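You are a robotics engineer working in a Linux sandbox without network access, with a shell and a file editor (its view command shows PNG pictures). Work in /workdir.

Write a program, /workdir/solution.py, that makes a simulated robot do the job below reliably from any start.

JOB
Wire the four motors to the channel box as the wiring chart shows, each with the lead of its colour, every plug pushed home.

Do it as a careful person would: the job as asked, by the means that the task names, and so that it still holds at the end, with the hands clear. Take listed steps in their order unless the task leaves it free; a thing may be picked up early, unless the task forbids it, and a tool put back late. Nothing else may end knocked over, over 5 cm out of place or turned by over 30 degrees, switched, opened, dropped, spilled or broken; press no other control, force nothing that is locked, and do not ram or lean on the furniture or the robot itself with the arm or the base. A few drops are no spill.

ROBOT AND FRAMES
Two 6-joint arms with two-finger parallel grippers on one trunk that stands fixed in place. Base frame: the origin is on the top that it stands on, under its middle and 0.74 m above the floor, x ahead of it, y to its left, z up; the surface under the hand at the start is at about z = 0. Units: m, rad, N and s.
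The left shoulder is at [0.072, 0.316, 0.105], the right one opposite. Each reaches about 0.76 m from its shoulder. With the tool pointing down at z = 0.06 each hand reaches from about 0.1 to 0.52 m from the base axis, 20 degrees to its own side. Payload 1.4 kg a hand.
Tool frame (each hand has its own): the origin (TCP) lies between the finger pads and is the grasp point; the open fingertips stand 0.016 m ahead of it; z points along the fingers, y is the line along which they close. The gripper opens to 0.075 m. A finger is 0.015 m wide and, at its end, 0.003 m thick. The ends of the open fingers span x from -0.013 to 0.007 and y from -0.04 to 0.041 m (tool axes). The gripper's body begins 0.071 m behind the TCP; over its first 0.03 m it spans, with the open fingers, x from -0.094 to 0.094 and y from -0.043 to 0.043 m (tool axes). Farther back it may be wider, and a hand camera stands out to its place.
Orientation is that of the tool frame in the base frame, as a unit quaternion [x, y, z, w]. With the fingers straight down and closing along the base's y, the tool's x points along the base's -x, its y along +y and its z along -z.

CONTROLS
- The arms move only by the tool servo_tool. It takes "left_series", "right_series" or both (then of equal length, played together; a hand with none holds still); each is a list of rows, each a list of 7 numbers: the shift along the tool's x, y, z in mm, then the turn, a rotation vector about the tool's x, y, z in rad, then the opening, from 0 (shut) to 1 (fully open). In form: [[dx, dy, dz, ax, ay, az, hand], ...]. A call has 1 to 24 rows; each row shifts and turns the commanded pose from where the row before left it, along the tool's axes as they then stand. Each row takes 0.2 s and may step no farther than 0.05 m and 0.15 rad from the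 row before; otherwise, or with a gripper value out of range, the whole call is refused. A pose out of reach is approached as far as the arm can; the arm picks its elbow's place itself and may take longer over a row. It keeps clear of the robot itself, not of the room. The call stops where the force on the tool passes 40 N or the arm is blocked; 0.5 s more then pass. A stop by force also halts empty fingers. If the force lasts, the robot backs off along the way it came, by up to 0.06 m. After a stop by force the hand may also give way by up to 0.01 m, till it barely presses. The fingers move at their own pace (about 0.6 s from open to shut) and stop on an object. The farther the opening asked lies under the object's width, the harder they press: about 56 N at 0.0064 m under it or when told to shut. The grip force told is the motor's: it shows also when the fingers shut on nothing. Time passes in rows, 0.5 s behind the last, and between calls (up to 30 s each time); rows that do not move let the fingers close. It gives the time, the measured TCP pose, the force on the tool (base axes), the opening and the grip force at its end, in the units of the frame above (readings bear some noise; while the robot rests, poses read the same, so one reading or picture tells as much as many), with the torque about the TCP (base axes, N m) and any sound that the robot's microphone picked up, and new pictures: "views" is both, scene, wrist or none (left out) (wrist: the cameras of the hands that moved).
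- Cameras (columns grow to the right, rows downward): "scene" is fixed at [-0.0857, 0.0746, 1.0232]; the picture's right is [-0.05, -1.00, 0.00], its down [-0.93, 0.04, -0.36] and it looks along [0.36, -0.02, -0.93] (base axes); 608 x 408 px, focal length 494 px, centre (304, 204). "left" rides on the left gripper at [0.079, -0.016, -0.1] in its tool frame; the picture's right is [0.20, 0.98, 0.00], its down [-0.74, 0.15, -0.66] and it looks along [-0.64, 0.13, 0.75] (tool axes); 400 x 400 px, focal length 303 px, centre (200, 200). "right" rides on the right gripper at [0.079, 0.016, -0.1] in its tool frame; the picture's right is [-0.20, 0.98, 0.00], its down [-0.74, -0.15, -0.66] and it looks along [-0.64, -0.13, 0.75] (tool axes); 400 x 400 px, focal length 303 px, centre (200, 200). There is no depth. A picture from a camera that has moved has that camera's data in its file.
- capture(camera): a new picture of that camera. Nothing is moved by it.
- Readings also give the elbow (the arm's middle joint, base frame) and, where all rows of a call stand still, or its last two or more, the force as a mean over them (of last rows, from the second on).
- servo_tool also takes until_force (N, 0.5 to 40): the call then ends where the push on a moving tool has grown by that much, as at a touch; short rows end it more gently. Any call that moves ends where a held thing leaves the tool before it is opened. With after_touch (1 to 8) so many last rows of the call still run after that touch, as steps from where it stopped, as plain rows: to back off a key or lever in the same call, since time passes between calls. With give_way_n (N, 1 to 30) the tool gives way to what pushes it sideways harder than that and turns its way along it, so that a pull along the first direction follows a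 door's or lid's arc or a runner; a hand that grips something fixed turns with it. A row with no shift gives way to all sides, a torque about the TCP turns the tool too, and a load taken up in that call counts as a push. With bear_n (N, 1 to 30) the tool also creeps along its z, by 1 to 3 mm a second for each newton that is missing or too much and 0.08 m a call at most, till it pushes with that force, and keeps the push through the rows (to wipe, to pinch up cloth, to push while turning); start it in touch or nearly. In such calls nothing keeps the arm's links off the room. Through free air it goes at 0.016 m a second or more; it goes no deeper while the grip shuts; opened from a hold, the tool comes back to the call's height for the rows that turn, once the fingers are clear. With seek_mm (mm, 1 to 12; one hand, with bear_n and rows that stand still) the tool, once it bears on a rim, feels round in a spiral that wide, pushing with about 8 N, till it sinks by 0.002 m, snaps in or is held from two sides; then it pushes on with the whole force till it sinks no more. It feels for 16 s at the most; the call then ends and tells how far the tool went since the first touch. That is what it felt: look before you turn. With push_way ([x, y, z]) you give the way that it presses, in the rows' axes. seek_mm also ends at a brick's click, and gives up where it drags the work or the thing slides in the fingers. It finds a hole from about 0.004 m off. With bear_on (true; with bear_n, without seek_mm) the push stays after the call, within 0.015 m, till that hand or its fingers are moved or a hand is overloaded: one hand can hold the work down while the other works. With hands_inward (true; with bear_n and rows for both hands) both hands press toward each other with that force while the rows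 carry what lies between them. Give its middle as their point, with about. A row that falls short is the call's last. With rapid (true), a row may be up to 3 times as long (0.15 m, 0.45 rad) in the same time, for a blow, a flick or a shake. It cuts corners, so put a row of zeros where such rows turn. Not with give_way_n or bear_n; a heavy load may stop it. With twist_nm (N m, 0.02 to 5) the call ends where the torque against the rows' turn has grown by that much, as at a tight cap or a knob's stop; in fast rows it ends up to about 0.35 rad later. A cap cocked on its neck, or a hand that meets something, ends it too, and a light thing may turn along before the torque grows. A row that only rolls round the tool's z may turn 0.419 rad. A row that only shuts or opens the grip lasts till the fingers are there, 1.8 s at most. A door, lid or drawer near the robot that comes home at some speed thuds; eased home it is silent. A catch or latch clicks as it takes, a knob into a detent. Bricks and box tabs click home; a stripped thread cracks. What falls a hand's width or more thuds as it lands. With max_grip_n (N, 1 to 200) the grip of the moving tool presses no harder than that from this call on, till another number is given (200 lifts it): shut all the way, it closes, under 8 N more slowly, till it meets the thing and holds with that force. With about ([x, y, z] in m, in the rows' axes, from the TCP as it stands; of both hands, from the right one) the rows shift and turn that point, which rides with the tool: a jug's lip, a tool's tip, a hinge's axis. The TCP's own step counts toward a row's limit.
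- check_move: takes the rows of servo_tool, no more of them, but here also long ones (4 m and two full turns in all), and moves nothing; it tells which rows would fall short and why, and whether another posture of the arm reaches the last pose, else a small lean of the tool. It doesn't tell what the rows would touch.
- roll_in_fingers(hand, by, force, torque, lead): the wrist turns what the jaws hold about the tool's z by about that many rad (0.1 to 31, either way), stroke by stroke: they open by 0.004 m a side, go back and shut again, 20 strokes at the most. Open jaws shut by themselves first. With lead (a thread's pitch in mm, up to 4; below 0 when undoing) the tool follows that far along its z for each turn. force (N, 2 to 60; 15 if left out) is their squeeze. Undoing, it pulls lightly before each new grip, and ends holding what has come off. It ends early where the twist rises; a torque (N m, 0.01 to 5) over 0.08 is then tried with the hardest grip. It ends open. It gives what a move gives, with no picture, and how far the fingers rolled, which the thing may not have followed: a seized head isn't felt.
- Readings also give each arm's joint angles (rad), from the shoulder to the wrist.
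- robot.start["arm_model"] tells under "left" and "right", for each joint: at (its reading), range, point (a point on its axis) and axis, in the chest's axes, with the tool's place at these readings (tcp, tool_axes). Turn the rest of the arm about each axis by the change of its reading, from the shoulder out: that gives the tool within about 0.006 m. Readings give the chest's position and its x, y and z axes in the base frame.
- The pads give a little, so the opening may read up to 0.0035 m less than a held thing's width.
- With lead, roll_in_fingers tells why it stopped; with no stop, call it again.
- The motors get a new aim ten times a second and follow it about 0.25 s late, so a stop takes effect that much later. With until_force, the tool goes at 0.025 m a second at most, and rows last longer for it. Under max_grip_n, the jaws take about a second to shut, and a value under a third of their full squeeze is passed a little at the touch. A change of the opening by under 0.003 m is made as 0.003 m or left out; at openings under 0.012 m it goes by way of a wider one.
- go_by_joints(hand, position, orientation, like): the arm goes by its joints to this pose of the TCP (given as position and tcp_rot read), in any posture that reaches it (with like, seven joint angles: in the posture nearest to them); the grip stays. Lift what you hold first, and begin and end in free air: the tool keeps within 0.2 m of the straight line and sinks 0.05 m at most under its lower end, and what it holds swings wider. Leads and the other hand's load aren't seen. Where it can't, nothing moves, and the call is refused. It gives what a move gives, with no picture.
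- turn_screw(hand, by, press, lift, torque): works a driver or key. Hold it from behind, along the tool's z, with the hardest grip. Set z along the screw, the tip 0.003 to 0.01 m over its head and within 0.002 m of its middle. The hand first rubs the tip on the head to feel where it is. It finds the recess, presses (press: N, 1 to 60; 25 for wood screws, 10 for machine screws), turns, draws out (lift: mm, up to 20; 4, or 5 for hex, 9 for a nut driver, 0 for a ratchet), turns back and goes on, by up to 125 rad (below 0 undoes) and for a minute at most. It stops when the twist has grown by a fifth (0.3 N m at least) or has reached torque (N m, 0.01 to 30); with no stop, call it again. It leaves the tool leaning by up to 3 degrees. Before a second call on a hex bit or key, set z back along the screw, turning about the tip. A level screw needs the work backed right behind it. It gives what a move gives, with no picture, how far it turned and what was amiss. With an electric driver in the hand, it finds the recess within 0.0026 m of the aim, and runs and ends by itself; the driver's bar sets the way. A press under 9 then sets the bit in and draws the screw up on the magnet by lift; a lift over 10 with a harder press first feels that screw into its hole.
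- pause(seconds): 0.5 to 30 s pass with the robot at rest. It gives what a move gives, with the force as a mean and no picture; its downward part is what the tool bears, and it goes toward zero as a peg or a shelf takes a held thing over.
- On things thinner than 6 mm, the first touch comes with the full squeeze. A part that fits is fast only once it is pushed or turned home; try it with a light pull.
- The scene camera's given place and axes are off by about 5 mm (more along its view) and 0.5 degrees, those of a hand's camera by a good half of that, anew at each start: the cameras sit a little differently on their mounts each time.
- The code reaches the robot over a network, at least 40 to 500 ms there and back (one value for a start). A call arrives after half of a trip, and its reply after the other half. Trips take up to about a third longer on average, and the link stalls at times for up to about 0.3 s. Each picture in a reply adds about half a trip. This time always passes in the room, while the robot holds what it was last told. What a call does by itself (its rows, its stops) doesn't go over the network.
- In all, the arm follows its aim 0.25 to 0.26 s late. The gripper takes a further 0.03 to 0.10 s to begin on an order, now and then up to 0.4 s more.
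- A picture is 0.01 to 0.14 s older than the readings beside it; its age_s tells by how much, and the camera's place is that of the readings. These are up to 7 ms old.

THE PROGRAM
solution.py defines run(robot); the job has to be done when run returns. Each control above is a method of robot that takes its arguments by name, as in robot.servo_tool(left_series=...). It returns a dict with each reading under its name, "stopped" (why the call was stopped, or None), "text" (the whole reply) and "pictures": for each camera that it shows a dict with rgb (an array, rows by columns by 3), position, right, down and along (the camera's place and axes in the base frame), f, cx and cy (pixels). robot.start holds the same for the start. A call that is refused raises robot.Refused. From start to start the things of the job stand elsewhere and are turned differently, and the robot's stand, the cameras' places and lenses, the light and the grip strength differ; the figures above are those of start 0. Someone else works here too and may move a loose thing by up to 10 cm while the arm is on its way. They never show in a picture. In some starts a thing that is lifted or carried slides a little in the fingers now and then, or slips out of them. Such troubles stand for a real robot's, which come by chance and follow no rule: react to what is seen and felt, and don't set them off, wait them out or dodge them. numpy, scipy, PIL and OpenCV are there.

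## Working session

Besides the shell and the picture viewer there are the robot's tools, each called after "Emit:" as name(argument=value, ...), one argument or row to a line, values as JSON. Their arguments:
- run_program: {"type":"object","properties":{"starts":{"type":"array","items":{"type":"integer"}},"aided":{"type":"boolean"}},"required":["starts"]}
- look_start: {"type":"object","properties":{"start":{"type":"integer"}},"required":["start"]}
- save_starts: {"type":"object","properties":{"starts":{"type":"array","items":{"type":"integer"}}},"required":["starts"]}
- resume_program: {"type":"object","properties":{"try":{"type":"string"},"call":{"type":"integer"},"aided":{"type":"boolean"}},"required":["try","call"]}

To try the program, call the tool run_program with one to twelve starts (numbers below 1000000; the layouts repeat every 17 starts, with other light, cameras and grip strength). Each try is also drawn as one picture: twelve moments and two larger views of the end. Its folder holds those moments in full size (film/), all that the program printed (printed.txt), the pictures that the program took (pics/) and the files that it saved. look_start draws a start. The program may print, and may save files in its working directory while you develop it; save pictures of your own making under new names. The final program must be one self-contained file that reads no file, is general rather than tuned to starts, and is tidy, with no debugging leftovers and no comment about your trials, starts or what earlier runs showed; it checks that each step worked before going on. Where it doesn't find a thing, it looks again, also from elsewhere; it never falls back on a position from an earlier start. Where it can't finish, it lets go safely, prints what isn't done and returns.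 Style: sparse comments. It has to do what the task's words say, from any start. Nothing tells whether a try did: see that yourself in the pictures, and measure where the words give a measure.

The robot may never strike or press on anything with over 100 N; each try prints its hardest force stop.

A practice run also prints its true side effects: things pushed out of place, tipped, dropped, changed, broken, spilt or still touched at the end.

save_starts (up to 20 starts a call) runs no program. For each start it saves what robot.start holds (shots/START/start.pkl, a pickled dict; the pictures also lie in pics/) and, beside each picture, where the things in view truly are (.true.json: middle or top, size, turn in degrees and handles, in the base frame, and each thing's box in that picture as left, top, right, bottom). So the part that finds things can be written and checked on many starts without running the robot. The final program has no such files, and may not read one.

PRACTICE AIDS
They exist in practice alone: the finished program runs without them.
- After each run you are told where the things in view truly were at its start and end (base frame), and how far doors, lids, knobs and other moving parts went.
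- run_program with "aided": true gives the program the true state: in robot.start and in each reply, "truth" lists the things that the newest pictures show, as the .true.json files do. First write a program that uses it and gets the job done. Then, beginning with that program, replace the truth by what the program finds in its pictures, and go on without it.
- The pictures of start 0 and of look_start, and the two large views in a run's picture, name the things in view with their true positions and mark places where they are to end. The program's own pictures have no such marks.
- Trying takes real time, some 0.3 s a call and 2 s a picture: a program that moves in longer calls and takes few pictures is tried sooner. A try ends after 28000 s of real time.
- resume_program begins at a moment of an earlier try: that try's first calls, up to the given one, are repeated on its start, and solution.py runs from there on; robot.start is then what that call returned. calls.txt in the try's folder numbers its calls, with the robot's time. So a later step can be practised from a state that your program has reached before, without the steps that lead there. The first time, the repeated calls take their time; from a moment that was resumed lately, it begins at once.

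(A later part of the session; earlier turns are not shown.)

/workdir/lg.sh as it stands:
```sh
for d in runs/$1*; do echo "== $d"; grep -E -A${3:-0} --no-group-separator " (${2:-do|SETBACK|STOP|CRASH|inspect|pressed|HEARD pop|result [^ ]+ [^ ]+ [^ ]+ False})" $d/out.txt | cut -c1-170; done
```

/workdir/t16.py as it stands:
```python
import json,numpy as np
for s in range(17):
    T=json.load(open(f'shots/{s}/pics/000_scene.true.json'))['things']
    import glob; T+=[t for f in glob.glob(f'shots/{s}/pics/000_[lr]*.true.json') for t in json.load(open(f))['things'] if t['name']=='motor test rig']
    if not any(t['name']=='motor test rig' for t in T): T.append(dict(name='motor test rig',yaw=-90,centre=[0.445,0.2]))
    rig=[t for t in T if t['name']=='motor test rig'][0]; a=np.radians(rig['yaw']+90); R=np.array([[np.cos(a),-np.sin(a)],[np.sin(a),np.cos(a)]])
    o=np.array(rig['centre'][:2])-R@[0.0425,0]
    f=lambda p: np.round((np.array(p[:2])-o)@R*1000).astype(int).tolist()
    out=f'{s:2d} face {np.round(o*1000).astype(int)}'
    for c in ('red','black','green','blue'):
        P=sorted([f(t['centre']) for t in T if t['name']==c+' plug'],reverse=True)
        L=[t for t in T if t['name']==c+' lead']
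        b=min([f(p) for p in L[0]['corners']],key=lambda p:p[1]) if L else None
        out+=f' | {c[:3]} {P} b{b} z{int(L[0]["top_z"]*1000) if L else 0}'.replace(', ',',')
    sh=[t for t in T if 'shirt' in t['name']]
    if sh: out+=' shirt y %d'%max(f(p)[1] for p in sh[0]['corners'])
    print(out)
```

```bash
cd /workdir; cat src/c_vision.py src/e_plug.py
```

```text
# ---------------------------------------------------------------- pictures and outlines

def camera_pose(data):
    axes = np.transpose([data["right"], data["down"], data["along"]])
    return frame(data["position"], Rotation.from_matrix(axes).as_matrix())


def nudged(T, x):
    """T shifted by x[:3] and turned about its own origin by x[3:]."""
    return frame(T[:3, 3] + x[:3], rot(x[3:]) @ T[:3, :3])


def corners(low, high):
    return np.array([(x, y, z) for x in (low[0], high[0]) for y in (low[1], high[1]) for z in (low[2], high[2])])


def sample(image, uv):
    return map_coordinates(image, [uv[..., 1], uv[..., 0]], order=1, mode="nearest")


def disc(radius):
    return cv2.getStructuringElement(cv2.MORPH_ELLIPSE, (2 * radius + 1, 2 * radius + 1))


def finger_parts(gap):
    """Convex pieces of the two fingers, in the tool frame."""
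    knee = [(5.7, 0, -10.7), (5.7, 7.4, -10.7), (-15, 0, 5.6)]
    tip = knee + [(5.7, 0, 16), (5.7, 2.7, 16), (-5.1, 0, 16)]
    shank = knee + [(5.7, 25.1, -53), (5.7, 25.1, -72), (5.7, 0, -72), (-51, 0, -47.5)]
    return [(np.array(part) * 1e-3 + [0, gap / 2, 0]) * [1, side, 1] for side in (1, -1) for part in (tip, shank)]


class Picture:
    def __init__(self, data, pose=None):
        rgb = cv2.GaussianBlur(data["rgb"].astype(np.float32), (0, 0), 0.6)
        self.grey = rgb.mean(2)
        lit = (self.grey > np.percentile(self.grey, 45)) & (rgb.max(2) < 250)
        self.rgb = rgb / np.median(rgb[lit] / self.grey[lit, None], 0)
        self.f, self.centre = data["f"], np.array([data["cx"], data["cy"]]) - 0.5
        self.pose = camera_pose(data) if pose is None else pose
        self.free = np.ones(self.grey.shape, np.float32)

    def pixels(self, points):
        """Pixels of points given in the camera's frame."""
        return points[..., :2] / np.maximum(points[..., 2:], 0.01) * self.f + self.centre

    def project(self, points):
        return self.pixels(apply(inverse(self.pose), points))

    def on_plane(self, uv, z):
        rays = np.c_[(uv - self.centre) / self.f, np.ones(len(uv))] @ self.pose[:3, :3].T
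        return self.pose[:3, 3] + rays * (z - self.pose[2, 3]) / np.minimum(rays[:, 2:], -0.02)

    def shows(self, uv):
        inside = (uv > 2).all(-1) & (uv < np.array(self.grey.shape[::-1]) - 3).all(-1)
        return inside & (sample(self.free, uv) > 0.9)

    def area(self, T, parts, margin):
        """The pixels of convex parts; T leads from their frame to the camera's."""
        mask = np.zeros(self.grey.shape, np.uint8)
        for part in parts:
            hull = cv2.convexHull(np.round(self.pixels(apply(T, part)) * 8).astype(np.int32))
            cv2.fillConvexPoly(mask, hull, 1, shift=3)
        return cv2.dilate(mask, disc(margin)) > 0

    def cover(self, T, parts, margin=2):
        self.free = self.free * ~self.area(T, parts, margin)

    def chroma(self, colour):
        k = ("red", "green", "blue").index(colour)
        return self.rgb[..., k] - np.delete(self.rgb, k, 2).max(2)

    def tint(self, colour):
        """How strongly each pixel leans to red, green or blue, whatever its brightness."""
        return self.chroma(colour) / (self.rgb.max(2) + 12)

    def silhouette(self, T, parts, spacing):
        """Points on the outline of convex parts, with its outward normals in the picture."""
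        corner_uv = [self.pixels(apply(T, part)).astype(np.float32) for part in parts]
        hulls = [cv2.convexHull(uv, returnPoints=False)[:, 0] for uv in corner_uv]
        points, normals = [], []
        for part, uv, hull in zip(parts, corner_uv, hulls):
            others = [other[order] for other, order in zip(corner_uv, hulls) if other is not uv]
            for i, j in zip(hull, np.roll(hull, -1)):
                along = uv[j] - uv[i]
                length = np.linalg.norm(along)
                if length < 1.5:
                    continue
                normal, count = np.array([along[1], -along[0]]) / length, int(length / spacing) + 1
                for t in (np.arange(count) + 0.5) / count:
                    outside = (uv[i] + along * t + normal * 1.5).tolist()
                    if all(cv2.pointPolygonTest(other, outside, False) < 0 for other in others):
                        points.append(part[i] + (part[j] - part[i]) * t)
                        normals.append(normal)
        return np.reshape(points, (-1, 3)), np.reshape(normals, (-1, 2))


class OutlineFit:
    """Fits a model's edges to a picture.

    place(x) leads from the model's frame to the camera's, and x has the covariance spread.
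    marks(T) gives points on the model's edges, the ways in which image rises there, and their errors in pixels.
    All edges may lie up to about BLOOM pixels toward their dark or bright side.
    """
    BLOOM = 0.3

    def __init__(self, picture, image, place, marks, spread, least_rise):
        self.picture, self.image, self.place, self.marks = picture, image, place, marks
        self.spread, self.least_rise = spread, least_rise
        self.x = np.zeros(len(spread))

    @property
    def pose(self):
        return self.picture.pose @ self.place(self.x)

    def lay(self, x):
        T = self.place(x)
        points, normals, errors = self.marks(T)
        return points, self.picture.pixels(apply(T, points)), normals, errors

    def slopes(self, points, uv):
        moved = [self.picture.pixels(apply(self.place(self.x + step), points)) for step in 1e-5 * np.eye(len(self.x))]
        return (np.stack(moved, -1) - uv[..., None]) / 1e-5

    def search(self, span, trials):
        """Finds a first guess by sliding a number of likely outlines over the picture."""
        smooth = cv2.GaussianBlur(self.image, (0, 0), 1.5)
        gy, gx = np.gradient(smooth)
        rises = [np.pad(np.clip((gx * np.cos(a) + gy * np.sin(a)) / self.least_rise, -1, 1) * self.picture.free, span)
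                 for a in np.arange(12) * np.pi / 6]
        random, best, size = np.random.default_rng(0), -np.inf, 2 * span + 1
        for trial in range(trials):
            x = random.multivariate_normal(np.zeros(len(self.x)), self.spread) * (trial > 0)
            if trial > 0.6 * trials:
                x = 0.95 * self.x + 0.3 * x
            points, uv, normals, _ = self.lay(x)
            inside = (uv > 0).all(1) & (uv < np.array(self.image.shape[::-1]) - 1).all(1)
            ways = np.round(np.arctan2(normals[:, 1], normals[:, 0]) * 6 / np.pi).astype(int) % 12
            score = np.zeros((size, size), np.float32)
            for (u, v), way in zip(np.round(uv[inside]).astype(int), ways[inside]):
                score += rises[way][v:v + size, u:u + size]
            if inside.any() and score.max() / len(uv) > best:
                best, self.x = score.max() / len(uv), x
                found = points[inside], uv[inside], np.array(np.unravel_index(score.argmax(), score.shape)[::-1]) - span
        if best > -np.inf:
            for _ in range(3):
                uv = self.picture.pixels(apply(self.place(self.x), found[0]))
                J = self.slopes(found[0], uv).reshape(-1, len(self.x))
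                weight = np.linalg.inv(self.spread) * len(uv)
                miss = (found[1] + found[2] - uv).ravel()
                self.x = self.x + np.linalg.solve(J.T @ J + weight, J.T @ miss - weight @ self.x)
        return self

    def edges(self, uv, normals, reach):
        steps = np.arange(-reach - 2, reach + 2.01, 0.25)
        line = uv[:, None] + normals[:, None] * steps[:, None]
        values, clear = sample(self.image, line), self.picture.shows(line)
        rise, steps = (values[:, 8:] - values[:, :-8]) * (clear[:, 8:] & clear[:, :-8]), steps[4:-4]
        peak = (rise * (1 - 0.3 * (steps / reach) ** 2) * (abs(steps) <= reach)).argmax(1)
        top = rise[np.arange(len(uv)), peak]
        weight = np.maximum(rise - 0.6 * top[:, None], 0) * (abs(steps - steps[peak, None]) <= 2)
        return (weight * steps).sum(1) / (weight.sum(1) + 1e-9), top > self.least_rise

    def refine(self, reaches):
        """Afterwards seen counts the marks in view, and share tells how many of them lie on an edge."""
        prior = block_diag(np.linalg.inv(self.spread), self.BLOOM ** -2)
        for reach in reaches:
            points, uv, normals, errors = self.lay(self.x)
            shown = self.picture.shows(uv + 1.5 * normals) & self.picture.shows(uv - 1.5 * normals)
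            points, uv, normals, errors = points[shown], uv[shown], normals[shown], errors[shown]
            offsets, found = self.edges(uv, normals, reach)
            J, step = np.c_[(self.slopes(points, uv) * normals[..., None]).sum(1), np.ones(len(uv))], np.zeros(len(prior))
            for _ in range(6):
                miss = (offsets - J @ step) / np.maximum(errors, reach / 3)
                weight = found / np.maximum(errors, reach / 4) ** 2 / (1 + miss ** 2)
                normal = J.T @ (weight[:, None] * J) + prior
                step = np.linalg.solve(normal, J.T @ (weight * offsets) - prior[:, :-1] @ self.x)
            self.x = self.x + step[:-1]
        self.points, self.misses, self.bloom = points, np.where(found, offsets - J @ step, np.inf), step[-1]
        self.seen, self.remaining = len(points), np.linalg.inv(normal)[:-1, :-1]
        self.share = (abs(self.misses) < 0.7 + errors / 2).sum() / max(self.seen, 1)
        return self


class HandCamera:
    """The camera of an arm, with its place on the hand measured from the outline of the fingers."""
    RAIL = corners((-0.05, -0.1, -0.08), (0.012, 0.1, -0.066))

    def __init__(self, arm, start):
        self.arm = arm
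        self.mount = inverse(arm.read_pose) @ camera_pose(start["pictures"][arm.hand])
        self.spread = np.diag([0.004] * 3 + [0.004] * 3) ** 2
        self.sightings = 0

    def measure_mount(self, picture):
        def marks(T):
            points, normals = picture.silhouette(T, finger_parts(self.arm.gap), 5)
            low = points[:, 2] > -0.04
            return points[low], normals[low], np.full(low.sum(), 0.7)

        fit = OutlineFit(picture, np.sqrt(picture.grey), lambda x: inverse(nudged(self.mount, x)), marks,
                         self.spread, 0.4)
        fit = fit.refine((3, 2, 2)) if self.sightings else fit.search(24, 12).refine((6, 4, 3, 2, 2))
        if fit.share > 0.7:
            self.mount, self.spread = nudged(self.mount, fit.x), fit.remaining + 1e-8 * np.eye(6)
            self.sightings += 1

    def look(self):
        self.arm.send([], rest=1, views="wrist")
        picture = Picture(self.arm.reply["pictures"][self.arm.hand])
        if self.sightings < 3 and self.arm.gap > 0.06:
            self.measure_mount(picture)
        picture.pose = self.arm.pose @ self.mount
        picture.cover(inverse(self.mount), finger_parts(self.arm.gap) + [self.RAIL], 1 if self.sightings else 12)
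        return picture



# ---------------------------------------------------------------- plugs and the chart

COLOURS = ("red", "black", "green", "blue")


def cone(*rings):
    turns = np.arange(12) * np.pi / 6
    return np.array([(x, radius * np.cos(a), radius * np.sin(a)) for x, radius in rings for a in turns])


class Plug:
    """A plug's frame lies in the middle of its body, with x toward the pin."""
    HALF = np.array([0.0126, 0.0058, 0.0058])
    TIP = np.array([0.0215, 0, 0])
    BODY = np.vstack([corners(-half, half) for half in HALF - 0.0012 * (1 - np.eye(3))])
    PARTS = [BODY, cone((-0.0126, 0.004), (-0.0238, 0.0024)), cone((-0.0238, 0.0019), (-0.036, 0.0019))]
    LYING = (0.004, 0.004, 0.002, 0.15, 0.07, 0.2)


def colour_mask(picture, colour):
    if colour != "black":
        return (picture.tint(colour) > 0.24) & (picture.free > 0)
    around = cv2.morphologyEx(picture.grey, cv2.MORPH_CLOSE, np.ones((61, 61), np.uint8))
    return (picture.grey < 0.58 * around) & (np.ptp(picture.rgb, axis=2) < 0.3 * picture.grey + 6) & (picture.free > 0)


def plug_outline(picture, colour, pose, errors, spacing=2.5):
    """Prepares the fit of a plug that is expected at pose, with errors along and about its own axes."""
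    def marks(T):
        points, normals = picture.silhouette(T, Plug.PARTS, spacing)
        firm = points[:, 0] > -0.035
        return points[firm], -normals[firm], np.where(points[firm, 0] < -0.024, 2.5, 0.6)

    if colour == "black":
        image = -4 * np.log(picture.rgb.max(2) + 5)
    else:
        image = picture.chroma(colour) / 15
    expected = inverse(picture.pose) @ pose
    return OutlineFit(picture, image, lambda x: expected @ frame(x[:3], rot(x[3:])), marks, np.diag(errors) ** 2, 0.45)


def fit_lying(picture, colour, poses, span):
    """The best fit of a lying plug near one of the poses, either way round."""
    fits = [plug_outline(picture, colour, pose @ flat(0, 0, 0, turn), Plug.LYING).search(span, 12).refine((5, 3, 2, 2))
            for pose in poses for turn in (0, np.pi)]
    return max(fits, key=lambda fit: fit.share)


def find_plugs(picture, colour, wanted):
    """Poses of the plugs of one colour that lie on the table, at points for which wanted is true."""
    mask = colour_mask(picture, colour)
    points = picture.on_plane(np.argwhere(mask)[:, ::-1], Plug.HALF[2])
    ranges = apply(inverse(picture.pose), points)[:, 2]
    radii = cv2.distanceTransform(mask.astype(np.uint8), cv2.DIST_L2, 5)[mask] * ranges / picture.f
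    left, found = (radii > 0.0042) & (ranges < 0.42) & wanted(points), []
    while left.any():
        k = np.argmax(radii * left)
        left &= np.linalg.norm(points - points[k], axis=1) > max(0.014, 2 * radii[k])
        if radii[k] > 0.012:
            continue
        span = int(0.012 * picture.f / ranges[k])
        rough = [plug_outline(picture, colour, flat(*points[k], yaw), (0.003, 0.003, 1e-4, 1e-3, 1e-3, 1.0)).search(span, 30)
                 for yaw in (0, np.pi)]
        fit = fit_lying(picture, colour, [fit.pose for fit in rough], span // 2)
        note('plugfit', fit, colour)
        if fit.share > 0.72 and fit.seen > 22:
            left &= np.linalg.norm(apply(inverse(fit.pose), points) / [2, 1, 1], axis=1) > 0.012
            if all(np.linalg.norm(fit.pose[:3, 3] - other[:3, 3]) > 0.01 for other in found):
                found.append(fit.pose)
    return found


def trace_cord(picture, colour, plug):
    """Poses along the cord behind a lying plug, with x toward the plug."""
    points = picture.on_plane(np.argwhere(colour_mask(picture, colour))[:, ::-1], 0.004)
    poses = [plug @ frame((-0.025, 0, 0))]
    for _ in range(10):
        x, y, _ = apply(inverse(poses[-1]), points).T
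        onward = (abs(np.hypot(x, y) - 0.015) < 0.002) & (x < -0.011)
        if onward.sum() < 3:
            break
        x, y = np.median(x[onward]), np.median(y[onward])
        poses.append(poses[-1] @ flat(x, y, 0, np.arctan2(-y, -x)))
    return poses[1:]


def find_bend(picture, colour, ends):
    """The pose of the cord at the far bend of a doubled lead whose plugs lie at ends; None unless it lies free."""
    def seen(colour):
        return apply(inverse(ends), picture.on_plane(np.argwhere(colour_mask(picture, colour))[:, ::-1], 0.003))

    points = seen(colour)
    points = points[(abs(points[:, 0] + 0.17) < 0.07) & (abs(points[:, 1]) < 0.08)]
    if len(points) < 100:
        return None
    apex = np.median(points[points[:, 0] < np.percentile(points[:, 0], 1) + 0.005], 0)
    others = np.vstack([seen(other) for other in COLOURS if other != colour])
    around = picture.project(apply(ends, apex + [(-0.015, 0, 0), (0, 0.02, 0), (0, -0.02, 0)]))
    note('bend', apex * 1000, picture.shows(around), (np.linalg.norm(others - apex, axis=1) < 0.02).sum())
    if not picture.shows(around).all() or (np.linalg.norm(others - apex, axis=1) < 0.02).sum() > 15:
        return None
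    return ends @ flat(*apex, -np.pi / 2)


def clutter(picture, plugs=()):
    """Points of the table that leads cover, apart from the given plugs, and the area of each."""
    mask = np.any([colour_mask(picture, colour) for colour in COLOURS], 0)
    for plug in plugs:
        mask &= ~picture.area(inverse(picture.pose) @ plug, Plug.PARTS, 3)
    points = picture.on_plane(np.argwhere(mask)[:, ::-1], 0.004)
    return points, (apply(inverse(picture.pose), points)[:, 2] / picture.f) ** 2


def crowding(plug, points, areas):
    """How much lies where the fingers would go, in lengths of cord."""
    x, y, _ = apply(inverse(plug), points).T
    return areas[(abs(x) < 0.018) & (abs(y) < 0.02)].sum() / 0.004


def read_chart(picture):
    """The two sockets of each colour, from the row of eight dots at which the chart's wires end; else None."""
    darkest = picture.rgb.min(2)
    ink = (darkest < 0.62 * cv2.morphologyEx(darkest, cv2.MORPH_CLOSE, disc(9))) & (picture.free > 0)
    fine = cv2.resize(ink.astype(np.float32), None, fx=2, fy=2, interpolation=cv2.INTER_CUBIC) > 0.5
    thickness = cv2.distanceTransform(fine.astype(np.uint8), cv2.DIST_L2, 5) / 2
    tints = {colour: picture.tint(colour) for colour in COLOURS if colour != "black"}
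    for radius in np.arange(4.4, 2.3, -0.2):
        dots = cv2.connectedComponentsWithStats((thickness > radius).astype(np.uint8))[3][1:] / 2 - 0.25
        dots = dots[np.argsort(-dots @ picture.pose[1, :2])]
        for first, last in itertools.combinations(range(len(dots)), 2):
            along, between = dots[last] - dots[first], dots[first:last + 1]
            row = between[abs((between - dots[first]) @ [along[1], -along[0]]) < 2 * np.linalg.norm(along)]
            if len(row) != len(Rig.SOCKETS):
                continue
            wiring = {colour: [] for colour in COLOURS}
            for name, dot in zip(Rig.SOCKETS, row):
                strength, colour = max((sample(tint, dot[None])[0], colour) for colour, tint in tints.items())
                wiring[colour if strength > 0.16 else "black"].append(name)
            if all(sorted(name.isdigit() for name in ends) == [False, True] for ends in wiring.values()):
                return wiring
    return None
```

```bash
cd /workdir; cat src/d_rig.py src/dev.py; cat film.py top.py fv.py
```

```text
# ---------------------------------------------------------------- the rig

class Rig:
    """Keeps the rig's pose and the offsets of the arms' joint readings, both measured from pictures of the rig.

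    The rig's frame has its origin on the table under the middle of the socket face, with x into the sockets.
    """
    SOCKETS = {"FAN": 0.205, "LEFT": 0.13, "1": 0.06, "2": 0.02, "3": -0.02, "4": -0.06, "RIGHT": -0.13, "WINCH": -0.205}
    SOCKET_HEIGHT, SOCKET_RADIUS = 0.028, 0.003
    PLATE = np.array([(0.0007, -0.245, 0.0002), (0.085, 0.245, 0.012)])
    BOXES = np.array([[(0.0007, y - 0.0297, 0.0135), (0.07, y + 0.0297, 0.0465)] for y in (0.205, 0.13, -0.13, -0.205)]
                     + [[(0.0007, -0.0857, 0.0138), (0.074, 0.0857, 0.0545)]])
    JOINT_ERRORS = np.radians([0.8, 0.8, 0.8, 2.5, 2.5, 2.5])
    VIEW_ERRORS = np.array([0.001] * 3 + [0.006] * 3)

    def __init__(self, arms):
        self.arms, self.place, self.taken = arms, np.zeros(3), set()
        self.known, self.lost = False, True
        self.spread = np.diag(np.r_[self.JOINT_ERRORS, self.JOINT_ERRORS, 0, 0, 0]) ** 2
        self.edges = self.list_edges()

    @property
    def pose(self):
        return flat(self.place[0], self.place[1], 0, self.place[2])

    def socket(self, name):
        return np.array([0, self.SOCKETS[name], self.SOCKET_HEIGHT])

    def seat(self, name):
        return frame(self.socket(name) - [Plug.HALF[0], 0, 0])

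    def list_edges(self):
        """Rows of point, direction, brighter side, error in pixels and socket number."""
        rows = []

        def edge(a, b, bright, error):
            a, b = np.array(a), np.array(b)
            count = int(np.linalg.norm(b - a) / 0.009) + 1
            rows.extend([*(a + (b - a) * t), *(b - a), *bright, error, -1] for t in np.arange(1, count + 1) / (count + 1))

        for (front, right, low), (back, left, top) in self.BOXES:
            edge((front, right, low), (front, left, low), UP, 1.5)
            edge((front, right, top), (front, left, top), UP, 0.7)
            for y, inward in ((right, 1), (left, -1)):
                edge((front, y, low), (front, y, top), (0, inward, 0), 1.5)
                edge((front, y, top), (back, y, top), (0, inward, 0), 1.2)
        (front, right, low), (_, left, top) = self.PLATE
        edge((front, right, low), (front, left, low), -UP, 0.9)
        for y in (right, left):
            edge((front, y, low), (front, y, top), (0, y, 0), 1.5)
        for k, name in enumerate(self.SOCKETS):
            for a in np.arange(10) * np.pi / 5:
                out = np.array([0, np.cos(a), np.sin(a)])
                rows.append([*(self.socket(name) + out * self.SOCKET_RADIUS), 0, -out[2], out[1], *out, 0.5, k])
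        return np.array(rows)

    def marks(self, picture, T):
        taken = [k for k, name in enumerate(self.SOCKETS) if name in self.taken]
        rows = self.edges[~np.isin(self.edges[:, 10], taken)]
        sight = inverse(T)[:3, 3] - rows[:, :3] + 1e-9
        entry = (self.BOXES[:, None] + [[0.001], [-0.001]] - rows[None, :, None, :3]) / sight[None, :, None]
        near, far = entry.min(2).max(2), entry.max(2).min(2)
        rows = rows[~((near < far) & (far > 0)).any(0) & (apply(T, rows[:, :3])[:, 2] > 0.04)]
        uv, along, bright = (picture.pixels(apply(T, rows[:, :3] + 1e-4 * way)) for way in (0, rows[:, 3:6], rows[:, 6:9]))
        normals = (along - uv)[:, ::-1] * [1, -1]
        normals *= (np.sign(((bright - uv) * normals).sum(1)) / (np.linalg.norm(normals, axis=1) + 1e-12))[:, None]
        return rows[:, :3], normals, rows[:, 9]

    def doubt(self, shift, turn):
        self.spread[12:, 12:] += np.diag([shift, shift, turn]) ** 2

    def match(self, arm, picture, span, trials):
        """Fits the rig's edges; also tells how the view depends on the joint offsets and on the rig's place."""
        eye, expected, rig = picture.pose[:3, 3], picture.pose, self.pose
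        for name in self.taken:
            picture.cover(inverse(expected) @ rig @ self.seat(name), Plug.PARTS, 4)
        _, points, axes = arm.kin.chain(arm.q + arm.offset)
        first, H = 6 * HANDS.index(arm.hand), np.zeros((6, 15))
        H[:, first:first + 6] = np.vstack([np.cross(axes, eye - points).T, axes.T])
        H[:2, 12:14] = -np.eye(2)
        H[:, 14] = -np.r_[np.cross(UP, eye - rig[:3, 3]), UP]
        fit = OutlineFit(picture, np.sqrt(picture.grey), lambda x: inverse(nudged(expected, x)) @ rig,
                         lambda T: self.marks(picture, T), H @ self.spread @ H.T + np.diag(self.VIEW_ERRORS ** 2), 0.3)
        if span:
            fit.search(span, trials)
        fit.refine((6, 4, 3, 2, 2))
        on_sockets = np.hypot(fit.points[:, 0], fit.points[:, 2] - self.SOCKET_HEIGHT) < 1.01 * self.SOCKET_RADIUS
        if fit.seen < 30 or (on_sockets.sum() > 5 and np.median(abs(fit.misses[on_sockets])) > 1.5):
            fit.share = 0
        return fit, H

    def accept(self, picture, fit, H):
        gain = self.spread @ H.T @ np.linalg.inv(fit.spread)
        change = gain @ fit.x
        self.spread = self.spread - gain @ (fit.spread - fit.remaining) @ gain.T
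        for k, hand in enumerate(HANDS):
            self.arms[hand].offset = self.arms[hand].offset + change[6 * k:6 * k + 6]
        self.place = self.place + change[12:]
        picture.pose, self.known, self.lost = self.pose @ inverse(fit.place(fit.x)), True, False

    def measure(self, arm, picture, span=0, trials=1, least=0.55):
        """Corrects the picture's pose, the rig's and the arm's offsets; False if the rig is not where expected."""
        fit, H = self.match(arm, picture, span, trials)
        note('rig', fit)
        if fit.share >= least:
            self.accept(picture, fit, H)
        return fit.share >= least

    def guesses(self, picture):
        """Where the rig may stand, judged by patches with the pale green of the channel box."""
        tint = picture.tint("green")
        pale = (tint > 0.08) & (tint < 0.33) & (picture.grey > 0.5 * np.median(picture.grey)) & (picture.free > 0)
        pale = cv2.morphologyEx(pale.astype(np.uint8), cv2.MORPH_OPEN, disc(2))
        count, labels = cv2.connectedComponents(cv2.morphologyEx(pale, cv2.MORPH_CLOSE, disc(2)))
        found = []
        for k in range(1, count):
            points = picture.on_plane(np.argwhere(labels == k)[:, ::-1], 0.016)
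            front, aside = np.percentile(points[:, 0], 4), np.median(points[points[:, 0] <= np.median(points[:, 0]), 1])
            if len(points) > 100 and 0.2 < front < 0.55 and abs(aside) < 0.5:
                found.append((len(points), front, aside))
        return [np.array([x, y, 0.0]) for _, x, y in sorted(found, reverse=True)]

    def find(self, arm, picture):
        """Looks for the rig anywhere in the picture."""
        before, matches = (self.place, self.spread.copy()), []
        self.spread[12:], self.spread[:, 12:] = 0, 0
        self.doubt(0.02, 0.05)
        for guess in self.guesses(picture)[:1]:
            for aside in (0, 0.03, -0.03, 0.06, -0.06):
                self.place = guess + [0, aside, 0]
                matches.append((self.place, *self.match(arm, picture, 30, 30)))
        if not any(fit.share > 0.72 and fit.seen > 100 for _, fit, _ in matches):
            self.place, self.spread = before
            return False
        self.place, fit, H = max(matches, key=lambda match: match[1].share * match[1].seen ** 0.5)
        self.accept(picture, fit, H)
        return True


import pickle, time, traceback
np.set_printoptions(suppress=True,linewidth=200,precision=1)
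OUT=open('out.txt','w'); LOG=open('replies.txt','w'); FITS=[]; STATE={'n':0,'t':0,'truth':[]}
def fmt(x):
    if isinstance(x,np.ndarray): return '['+' '.join('%.1f'%v if abs(x).max()>0.6 else '%.3f'%v for v in x.ravel())+']'
    if isinstance(x,(float,np.floating)): return '%.4g'%x
    return str(x)
def note(tag,*a):
    a=list(a)
    if a and isinstance(a[0],OutlineFit):
        f=a[0]; T=f.place(f.x); p=f.picture
        FITS.append(dict(tag=tag,call=STATE['n'],id=id(p),data=p.data,free=np.packbits(p.free>0),pose=p.pose.copy(),T=T,uv=p.pixels(apply(T,f.points)),misses=f.misses,share=f.share,info=a[1:],x=f.x,T0=f.place(0*f.x),truth=STATE['truth']))
        a[0]='#%d share %.2f seen %d bloom %.2f x %s %s'%(len(FITS)-1,f.share,f.seen,f.bloom,f.x[:3]*1000,np.degrees(f.x[3:]))
        if tag in('plugfit','aim'): a.append((p.pose@T)[:3,3]*1000)
    if tag=='result':
        h=a.pop()
        if a[2]:
            keep=h.held,h.gripped,h.rig.place,h.rig.spread,[A.offset for A in h.rig.arms.values()]
            try:
                lack=h.sight(); S=inverse(lack@h.arm.pose)@h.rig.pose@h.rig.seat(a[0]); P=inverse(S)@keep[0]; Q=inverse(S)@h.held
                a+=['err',h.colour,h.arm.hand,apply(P,Plug.TIP)*1000-Plug.TIP*1000,np.degrees(rotvec(P[:3,:3])),'seated',Q[:3,3]*1000]; FITS[-1].update(seat=inverse(h.camera.mount)@S,mount=h.camera.mount,gripped=keep[1])
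            except Setback: pass
            h.held,h.gripped=keep[:2]
        G=inverse(h.GRASP); D=inverse(G)@h.held; a+=['held',D[:3,3]*1000,np.degrees(rotvec(D[:3,:3]))]
    print('%d %.0f'%(STATE['n'],STATE['t']),tag,*[fmt(x) for x in a],file=OUT,flush=True)
_pi=Picture.__init__
def _init(self,data,pose=None): _pi(self,data,pose); self.data=data
Picture.__init__=_init
class Spy:
    def __init__(s,r): s.r=r; s.start=r.start; s.Refused=r.Refused
    def __getattr__(s,k):
        def f(**a):
            o=getattr(s.r,k)(**a); STATE['n']+=1; STATE['t']=o.get('clock',STATE['t'])
            if o.get('truth'): STATE['truth']=o['truth']
            LOG.write('--- %d %s %s\n%s\n'%(STATE['n'],k,{x:(len(y) if isinstance(y,list) else y) for x,y in a.items()},o.get('text'))); LOG.flush()
            if o.get('stopped'): note('STOP',o['stopped'])
            if 'out of reach' in o.get('text',''): note('STOP',[l for l in o['text'].split('\n') if 'out of reach' in l])
            if o.get('heard'): note('HEARD',o['heard'])
            return o
        return f
_send=Arm.send
def _s(self,*a,**k):
    r=_send(self,*a,**k); LOG.write('LAG %d %s q %s lag %s\n'%(STATE['n'],self.hand,np.round(self.q,2).tolist(),np.round((self.aim-self.q)*1000).tolist())); return r
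Arm.send=_s
_run=run
def run(robot):
    try: _run(Spy(robot))
    except Exception: note('CRASH',traceback.format_exc()); print('crash')
    finally: pickle.dump(FITS,open('fits.pkl','wb'))
import cv2,numpy as np,glob,sys
# film.py run:frames ...
ims=[]
for a in sys.argv[1:]:
    run,fr=a.split(':'); fs=sorted(glob.glob(glob.glob('runs/%s*'%run)[0]+'/film/*.png'))
    for k in fr.split(','):
        i=cv2.imread(fs[int(k)]); h,w=i.shape[:2]
        i=cv2.resize(i[int(h*.12):int(h*.88),int(w*.25):int(w*.82)],(520,434),interpolation=cv2.INTER_CUBIC)
        cv2.putText(i,run+' '+fs[int(k)].split('/')[-1][:-4],(5,20),0,0.6,(0,255,255),2); ims.append(i)
while len(ims)%3: ims.append(ims[0]*0)
cv2.imwrite('v/a.png',np.vstack([np.hstack(ims[i:i+3]) for i in range(0,len(ims),3)]))
# top.py run:call ... : hand pictures rectified to the table
from t18 import *
import sys
ims=[]
for a in sys.argv[1:]:
    run,calls=a.split(':'); F=fits(run)
    for c in calls.split(','):
        f=min([f for f in F if f['tag'] in('rig','plugfit')],key=lambda f:(abs(f['call']-int(c)),f['tag']=='rig')); p=pic(f)
        c0=p.on_plane(np.array([[200,170.]]),0)[0]
        ys,xs=np.meshgrid(c0[1]+np.arange(0.2,-0.2,-0.001),np.arange(0.42,0.08,-0.001))
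        P=np.stack([xs,ys,0*xs+0.004],-1); uv=p.project(P).astype(np.float32)
        o=cv2.remap(f['data']['rgb'],uv[...,0],uv[...,1],cv2.INTER_LINEAR); o=(255*(o/np.percentile(o,99)).clip(0,1)**.7).astype(np.uint8)
        for y in np.arange(-0.4,0.6,0.1): cv2.putText(o,'%.1f'%y,(int((c0[1]+0.2-y)*1000)-12,335),0,0.4,(255,255,0),1)
        cv2.putText(o,'%s %d'%(run[-2:],f['call']),(5,18),0,0.6,(255,255,0),2); ims.append(o[:340,:400])
while len(ims)%4: ims.append(ims[0]*0)
cv2.imwrite('v/a.png',np.vstack([np.hstack(ims[i:i+4]) for i in range(0,len(ims),4)])[...,::-1])
import sys,pickle,glob,numpy as np,cv2
from ds import grid,label,save
def fits(run): return pickle.load(open(glob.glob('runs/%s*'%run)[0]+'/fits.pkl','rb'))
def tile(f,size=266,r=None,marks=True,gain=None,text=''):
    rgb=f['data']['rgb']; uv=f['uv']
    if r is None: r=max(40,int(np.ptp(uv,axis=0).max()*0.65)) if len(uv) else 200
    c=((uv.min(0)+uv.max(0))/2).astype(int) if len(uv) and r<200 else np.array([200,200]); c=np.clip(c,0,399); r=min(r,200)
    im=np.pad(rgb,((r,r),(r,r),(0,0)))[c[1]:c[1]+2*r,c[0]:c[0]+2*r]; k=size/(2*r)
    im=cv2.resize(im,(size,size),interpolation=cv2.INTER_CUBIC); im=(255*(im/max(np.percentile(im,99),60)).clip(0,1)**0.7).astype(np.uint8)
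    if marks:
        for p,m in zip(uv,f['misses']): cv2.circle(im,tuple(np.round(((p-c+r+.5)*k-.5)*8).astype(int).tolist()),8,(255,255,0) if abs(m)<1.0 else (255,0,0),-1,cv2.LINE_AA,3)
    return label(im[::-1,::-1],'%s c%d %s %.2f'%(text,f['call'],f['tag'],f['share']))
if __name__=='__main__':
    F=fits(sys.argv[1]); sel=sys.argv[2]
    idx=[i for i,f in enumerate(F) if eval(sel,dict(f,i=i))]
    print(idx); n=int(sys.argv[3]) if len(sys.argv)>3 else 6; r=int(sys.argv[4]) if len(sys.argv)>4 else None
    save('v/a.png',grid([tile(F[i],1596//n,r,text=i) for i in idx[:n*4]],n))
```

```bash
cd /workdir; sh lg.sh 030_start45 "do|SETBACK|CRASH|inspect|pressed|HEARD pop|bend|tug"; sh lg.sh 030_start56 "do|SETBACK|CRASH|inspect|pressed|HEARD pop|bend|tug|STOP"; ls runs/030_start45 runs/030_start45/film; python film.py 030_start45:2,3,4,5,6,7
```

```text
== runs/030_start45
24 54 do black RIGHT right [235.0 96.0] 91.54
55 110 do black 4 right [194.0 93.4] 91.45
86 165 bend [-177.2 -3.0 -2.9] [1.0 1.0 1.0] 0
86 165 do tug right 0 [293.5 -105.6 17.3] [292.7 -2.1 224.3] [291.5 -72.1 224.3] [288.1 -272.0 14.3]
92 178 tug 2
93 180 tug 1.6
95 186 tug 1.6
96 189 tug 1.6
102 205 do red WINCH right [322.8 -94.0] 90.72
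134 262 do red 2 right [239.3 -29.5] 81.44 0 to [295.6 -0.4] -0.8363
159 306 do red 2 left [304.7 8.8] 34.16
171 332 HEARD pop
201 389 inspect {'RIGHT'} set()
208 406 do green 3 left [321.2 464.6] 79.31
240 463 do blue 1 left [237.3 460.3] 85.49
270 517 do blue LEFT left [197.3 460.2] 93.07
299 568 do green FAN left [275.1 401.6] 87.11
353 685 do black RIGHT right [343.2 -276.8] -178.6 1 to [262.2 -155.4] -78.32
357 696 SETBACK the black plug is not where it was
379 756 do black RIGHT right [287.7 -332.3] -94.72
381 764 SETBACK the black plug is not where it was
410 845 do black RIGHT left [382.5 102.9] -32.8
412 851 SETBACK the black plug is not where it was
434 907 do black RIGHT right [382.4 104.0] -31.49
437 917 SETBACK the black plug is not where it was
458 970 do black RIGHT left [381.2 104.6] -31.09
460 975 SETBACK the black plug is not where it was
482 1032 do black RIGHT right [379.6 104.8] -32.78
485 1042 SETBACK the black plug is not where it was
522 1139 do tug left 2 [352.7 134.5 17.2] [277.1 191.0 17.2]
535 1162 tug 0
537 1166 SETBACK the fingers did not keep hold of the cord
560 1225 do black RIGHT left [352.9 89.1] -41.88
569 1241 SETBACK the black plug is not where it was
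591 1298 do black RIGHT right [354.0 87.5] -42.96
603 1322 HEARD pop
655 1418 inspect {'4'} {'3'}
673 1444 pressed green
707 1535 do black 4 right [348.2 -275.5] -13.04
711 1546 SETBACK the black plug is not where it was
747 1645 SETBACK no loose plug was found within reach
756 1666 do black 4 left [380.1 31.1] 13.93
759 1676 SETBACK the black plug is not where it was
791 1764 do black 4 right [377.3 -282.8] 157.3 3 to [323.6 -131.9] 102.2
795 1778 SETBACK the black plug is not where it was
832 1878 SETBACK no loose plug was found within reach
873 1990 SETBACK no loose plug was found within reach
== runs/030_start56
25 77 do black RIGHT right [173.9 -11.1] 114.4
58 152 do green 3 left [278.8 395.3] 102.7
88 215 do blue 1 left [181.2 402.2] 88.12
118 277 do green FAN left [236.2 367.8] 71.57
148 339 do blue LEFT left [138.9 404.7] 89.43 2 to [176.8 405.8] 1.652
167 383 do blue LEFT left [181.5 401.9] 48.33
204 463 do black 4 right [135.5 -26.9] 118.9
240 537 bend [-155.4 73.3 -2.9] [1.0 1.0 1.0] 1
240 537 SETBACK the bend of the red lead is out of reach
242 544 bend [-157.6 73.7 -2.9] [1.0 1.0 1.0] 66
242 544 SETBACK the bend of the red lead does not lie free
244 549 do red WINCH right [272.6 75.7] 71.09
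257 576 SETBACK the rig is not where it was
271 608 do red WINCH right [275.7 -15.1] 18
356 769 SETBACK the rig is not where it was
365 792 do red WINCH right [376.7 -67.4] -9.336
399 860 do red 2 right [335.8 -17.6] 121
414 888 SETBACK the red plug is not where it was
416 892 do red 2 right [334.8 -21.9] 102.4
420 901 SETBACK the red plug is not where it was
422 905 do red 2 left [335.2 -21.5] 103.1 1 to [325.4 68.4] 89.37
452 981 do red 2 right [326.9 82.3] 85
471 1015 SETBACK the red plug is not where it was
473 1019 do red 2 right [330.2 75.5] 76.86
482 1036 SETBACK the red plug is not where it was
484 1041 do red 2 left [332.4 78.9] 75.85
495 1065 SETBACK the red plug is not where it was
498 1076 do red 2 left [333.0 78.6] 74.06
514 1109 SETBACK the red plug is not where it was
546 1202 do tug right 2 [323.6 35.8 17.2] [293.0 -29.4 17.2]
551 1214 tug 2.2
552 1216 tug 2.2
557 1226 do red 2 left [326.3 28.9] 63.73
560 1237 SETBACK the red plug lies out of this hand's reach
563 1248 do red 2 right [326.0 29.2] 63.55
629 1383 inspect set() set()
runs/030_start45:
calls.txt
film
film.png
fits.pkl
out.txt
pics
printed.txt
replies.txt
solution.py

runs/030_start45/film:
00_0s.png
01_48s.png
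02_122s.png
03_197s.png
04_311s.png
05_477s.png
06_733s.png
07_907s.png
08_1122s.png
09_1383s.png
10_1830s.png
11_1993s.png
```

View /workdir/v/a.png

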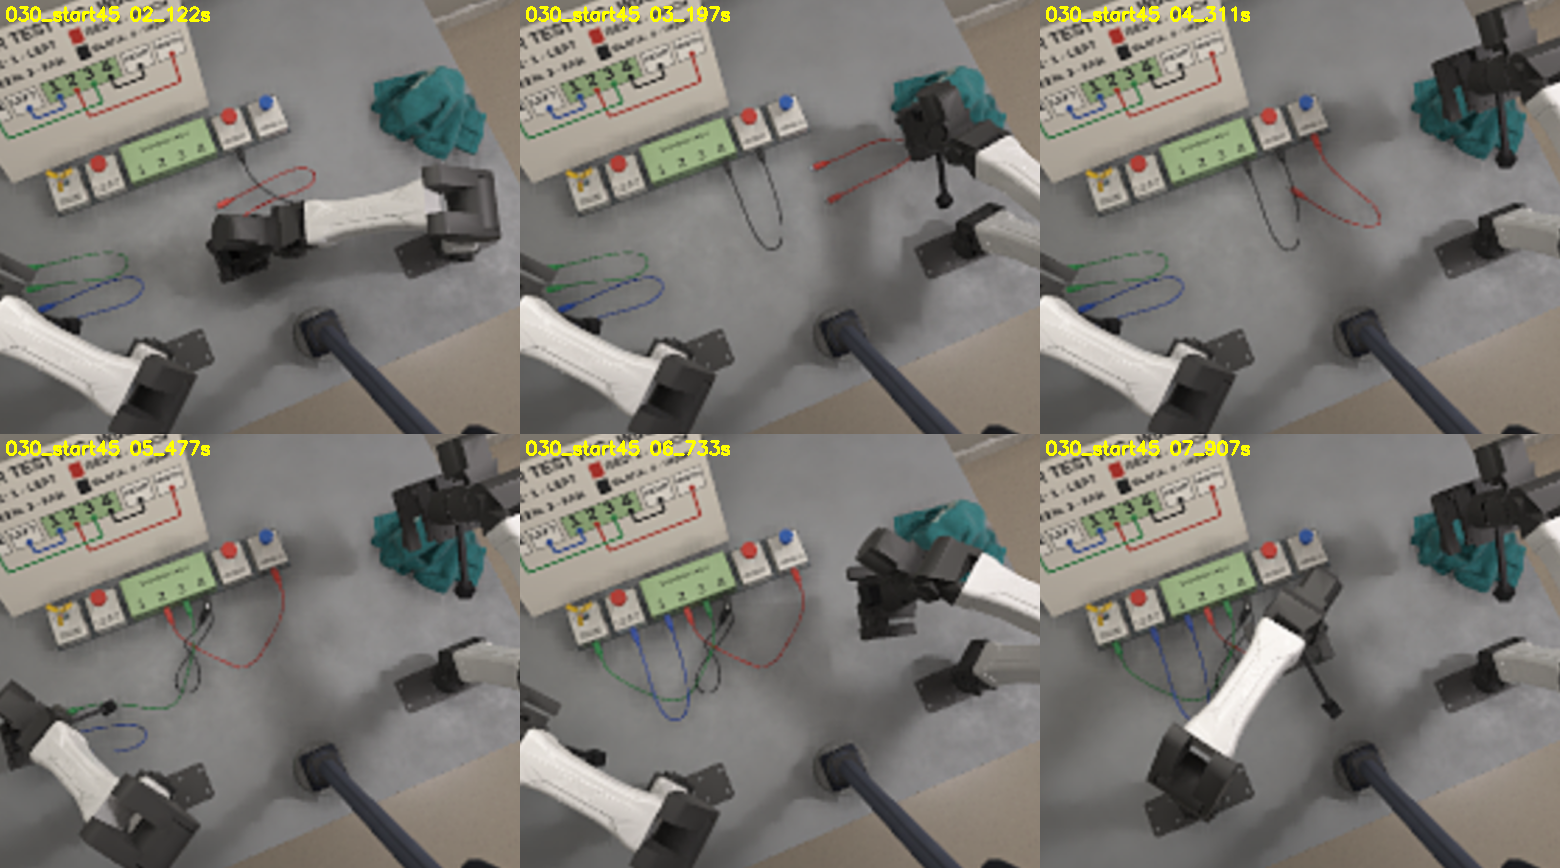

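```bash
cd /workdir; cat > st.py <<'F'
import glob,sys,re
for p in sys.argv[1:]:
  for d in sorted(glob.glob('runs/%s*'%p)):
    try: L=open(d+'/out.txt').read().split('\n')
    except: continue
    s=int(d.split('start')[1]); seq=[]
    for l in L:
        w=l.split()
        if len(w)<3: continue
        if w[2]=='do': seq.append((w[3][:3]+w[4][:1] if w[3]!='tug' else 'TUG')+('~' if ' to ' in l else ''))
        elif w[2]=='SETBACK': seq.append('!')
        elif w[2]=='HEARD' and 'pop' in l: seq.append('POP')
        elif w[2]=='CRASH': seq.append('CRASH')
        elif w[2]=='STOP': seq.append('STOP')
        elif w[2]=='pressed': seq.append('press')
        elif w[2]=='result' and w[6 if w[5].endswith(']') else 5]=='False': seq.append('x')
    pr=[l for l in open(d+'/printed.txt').read().split('\n') if l.startswith(('All','Not'))]
    print(d[5:8],s,'L%d'%(s%17),L[-2].split()[1]+'s',' '.join(seq)[:150],'|',(pr or ['?'])[-1][:40])
F
python st.py 024 025 026 027 028; python t16.py
```

```text
024 34 L0 589s redW blaR red2 bla4 gre3 blu1 bluL greF | All eight plugs are home.
024 35 L1 560s redW red2 x blaR bla4 x gre3 blu1 bluL greF | All eight plugs are home.
024 36 L2 498s redW red2 blaR bla4 gre3 blu1 bluL greF | All eight plugs are home.
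024 38 L4 836s blaR bla4~ bla4 redW red2 x x x x x x ! red2 gre3 blu1 bluL greF press | All eight plugs are home.
024 39 L5 2338s redW red2 blaR gre3 blu1 greF bla4 ! ! ! ! ! ! ! ! ! ! ! ! ! ! ! ! ! ! ! ! ! ! ! ! ! ! ! ! ! ! ! ! ! | Not done: no plug is in LEFT.
024 40 L6 589s redW red2 gre3 blu1 greF bluL blaR ! blaR bla4 | All eight plugs are home.
024 42 L8 696s redW blaR x red2~ bla4~ STOP ! STOP STOP bla4 red2 x gre3 x blu1 bluL greF | All eight plugs are home.
024 43 L9 531s redW red2 x blaR bla4 gre3 blu1 bluL greF | All eight plugs are home.
028 44 L10 1299s redW red2~ red2 blaR bla4 POP gre3 blu1 bluL greF red2 ! red2 POP x x press ! bla4 ! bla4 ! ! bla4 ! bla4 ! ! | Not done: no plug is in 4.
028 45 L11 1505s redW red2 blaR ! blaR gre3 blu1 greF bluL bla4 ! bla4 ! bla4 ! ! bla4 ! bla4 ! bla4 ! bla4 ! bla4 ! bla4 ! bla4 ! bla4~ ! bla4~ ! TUG POP blaR bla4~ ! | Not done: no plug is in 4.
028 46 L12 823s blaR redW bla4 red2 ! red2 gre3 blu1 bluL ! bluL greF x | All eight plugs are home.
028 47 L13 642s redW red2 blaR bla4 gre3 blu1 bluL greF | All eight plugs are home.
028 48 L14 648s redW x red2 x blaR bla4 ! bla4 ! bla4~ ! bla4~ bla4 gre3 blu1 bluL greF | All eight plugs are home.
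028 49 L15 1407s redW red2 ! red2 blaR bla4 gre3 blu1~ blu1 greF ! greF~ ! TUG bluL~ ! greF TUG STOP ! TUG ! TUG ! TUG bluL~ bluL | All eight plugs are home.
028 50 L16 531s redW red2 blaR x bla4 gre3 blu1 bluL greF | All eight plugs are home.
028 56 L5 1061s redW red2 x blaR STOP ! blaR x x x x x x ! blaR gre3 blu1 bluL STOP ! greF bluL STOP ! bluL~ bluL bla4 | All eight plugs are home.
 0 face [399  92] | red [[-98,-2],[-138,-3]] b[-103,-183] z13 | bla [[-118,-76],[-158,-79]] b[-136,-257] z21 | gre [[-90,330],[-129,319]] b[-87,146] z26 | blu [[-166,299],[-206,300]] b[-185,119] z26 shirt y -422
 1 face [402  50] | red [[-107,-100],[-147,-107]] b[-121,-284] z26 | bla [[-176,-17],[-215,-9]] b[-229,-190] z26 | gre [[-94,252],[-134,253]] b[-114,73] z26 | blu [[-162,310],[-202,310]] b[-177,130] z26 shirt y -430
 2 face [395 105] | red [[-95,-36],[-135,-37]] b[-107,-217] z26 | bla [[-160,-109],[-199,-115]] b[-171,-292] z26 | gre [[-72,267],[-112,262]] b[-96,85] z26 | blu [[-163,267],[-203,270]] b[-187,88] z26 shirt y -435
 3 face [402 200] | red [[-104,-30],[-144,-30]] b[-119,-210] z26 | bla [[-183,-120],[-223,-120]] b[-198,-300] z26 | gre [[-70,257],[-109,253]] b[-97,75] z26 | blu [] b[-177,130] z26 shirt y -430
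 4 face [402 200] | red [[-124,-95],[-155,-114]] b[-64,-266] z10 | bla [[-119,-13],[-158,-21]] b[-118,-197] z16 | gre [[-80,283],[-120,285]] b[-104,104] z26 | blu [] b[-177,130] z26 shirt y -430
 5 face [346 133] | red [[-98,-62],[-138,-61]] b[-142,-238] z9 | bla [[-175,-146],[-212,-163]] b[-142,-325] z21 | gre [[-56,258],[-95,250]] b[-65,74] z26 | blu [[-153,265]] b[-179,87] z26 shirt y -463
 6 face [397 134] | red [[-96,-65],[-136,-66]] b[-108,-246] z26 | bla [[-172,-58],[-211,-61]] b[-198,-240] z26 | gre [[-91,284],[-130,278]] b[-110,100] z26 | blu [[-156,203],[-191,221]] b[-250,49] z25 shirt y -464
 7 face [402   0] | red [[-104,-30],[-144,-30]] b[-119,-210] z26 | bla [[-180,-34],[-220,-41]] b[-190,-218] z26 | gre [[-81,186],[-120,184]] b[-114,5] z26 | blu [[-167,284],[-206,279]] b[-186,101] z26 shirt y -430
 8 face [402 200] | red [[-109,-98],[-149,-99]] b[-146,-278] z26 | bla [[-167,-9],[-205,-21]] b[-149,-192] z23 | gre [[-78,311],[-116,301]] b[-72,128] z26 | blu [[-162,310],[-200,310]] b[-177,130] z26 shirt y -430
 9 face [398  38] | red [[-100,-68],[-140,-68]] b[-115,-248] z26 | bla [[-185,-76],[-218,-53]] b[-300,-215] z25 | gre [[-73,239],[-108,258]] b[-170,86] z10 | blu [[-157,272],[-196,272]] b[-198,92] z22 shirt y -468
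10 face [397 175] | red [[-97,-56],[-137,-57]] b[-113,-237] z26 | bla [[-116,-134],[-156,-139]] b[-130,-317] z25 | gre [[-64,227]] b[-84,48] z26 | blu [] b[-184,96] z26 shirt y -455
11 face [392 135] | red [[-90,-64],[-129,-68]] b[-114,-247] z26 | bla [[-163,-44],[-203,-45]] b[-198,-224] z26 | gre [[-73,327],[-113,333]] b[-117,151] z26 | blu [[-156,323],[-196,322]] b[-168,142] z26 shirt y -415
12 face [402 100] | red [[-111,-114],[-149,-127]] b[-95,-297] z26 | bla [[-121,-26],[-160,-19]] b[-167,-201] z24 | gre [[-87,315],[-126,315]] b[-103,135] z26 | blu [[-163,267],[-202,267]] b[-179,87] z26 shirt y -430
13 face [402 100] | red [[-104,-30],[-144,-30]] b[-119,-210] z26 | bla [[-180,-66],[-220,-60]] b[-224,-242] z26 | gre [[-97,296],[-136,292]] b[-122,113] z26 | blu [[-168,301],[-207,302]] b[-187,121] z26 shirt y -430
14 face [400  54] | red [[-101,15],[-141,14]] b[-140,-163] z9 | bla [[-177,-75],[-212,-95]] b[-119,-249] z22 | gre [[-91,293],[-131,292]] b[-103,112] z26 | blu [[-170,342],[-210,342]] b[-181,162] z26 shirt y -384
15 face [344  63] | red [[-95,-42],[-135,-41]] b[-113,-221] z26 | bla [[-166,-56],[-205,-54]] b[-193,-235] z26 | gre [[-60,261],[-100,260]] b[-97,80] z26 | blu [[-147,299]] b[-165,120] z26 shirt y -443
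16 face [392 146] | red [[-94,-26],[-134,-26]] b[-109,-206] z26 | bla [[-174,-51],[-211,-36]] b[-256,-212] z25 | gre [[-52,295],[-93,289]] b[-72,112] z26 | blu [[-152,314],[-190,314]] b[-166,134] z26 shirt y -426
```

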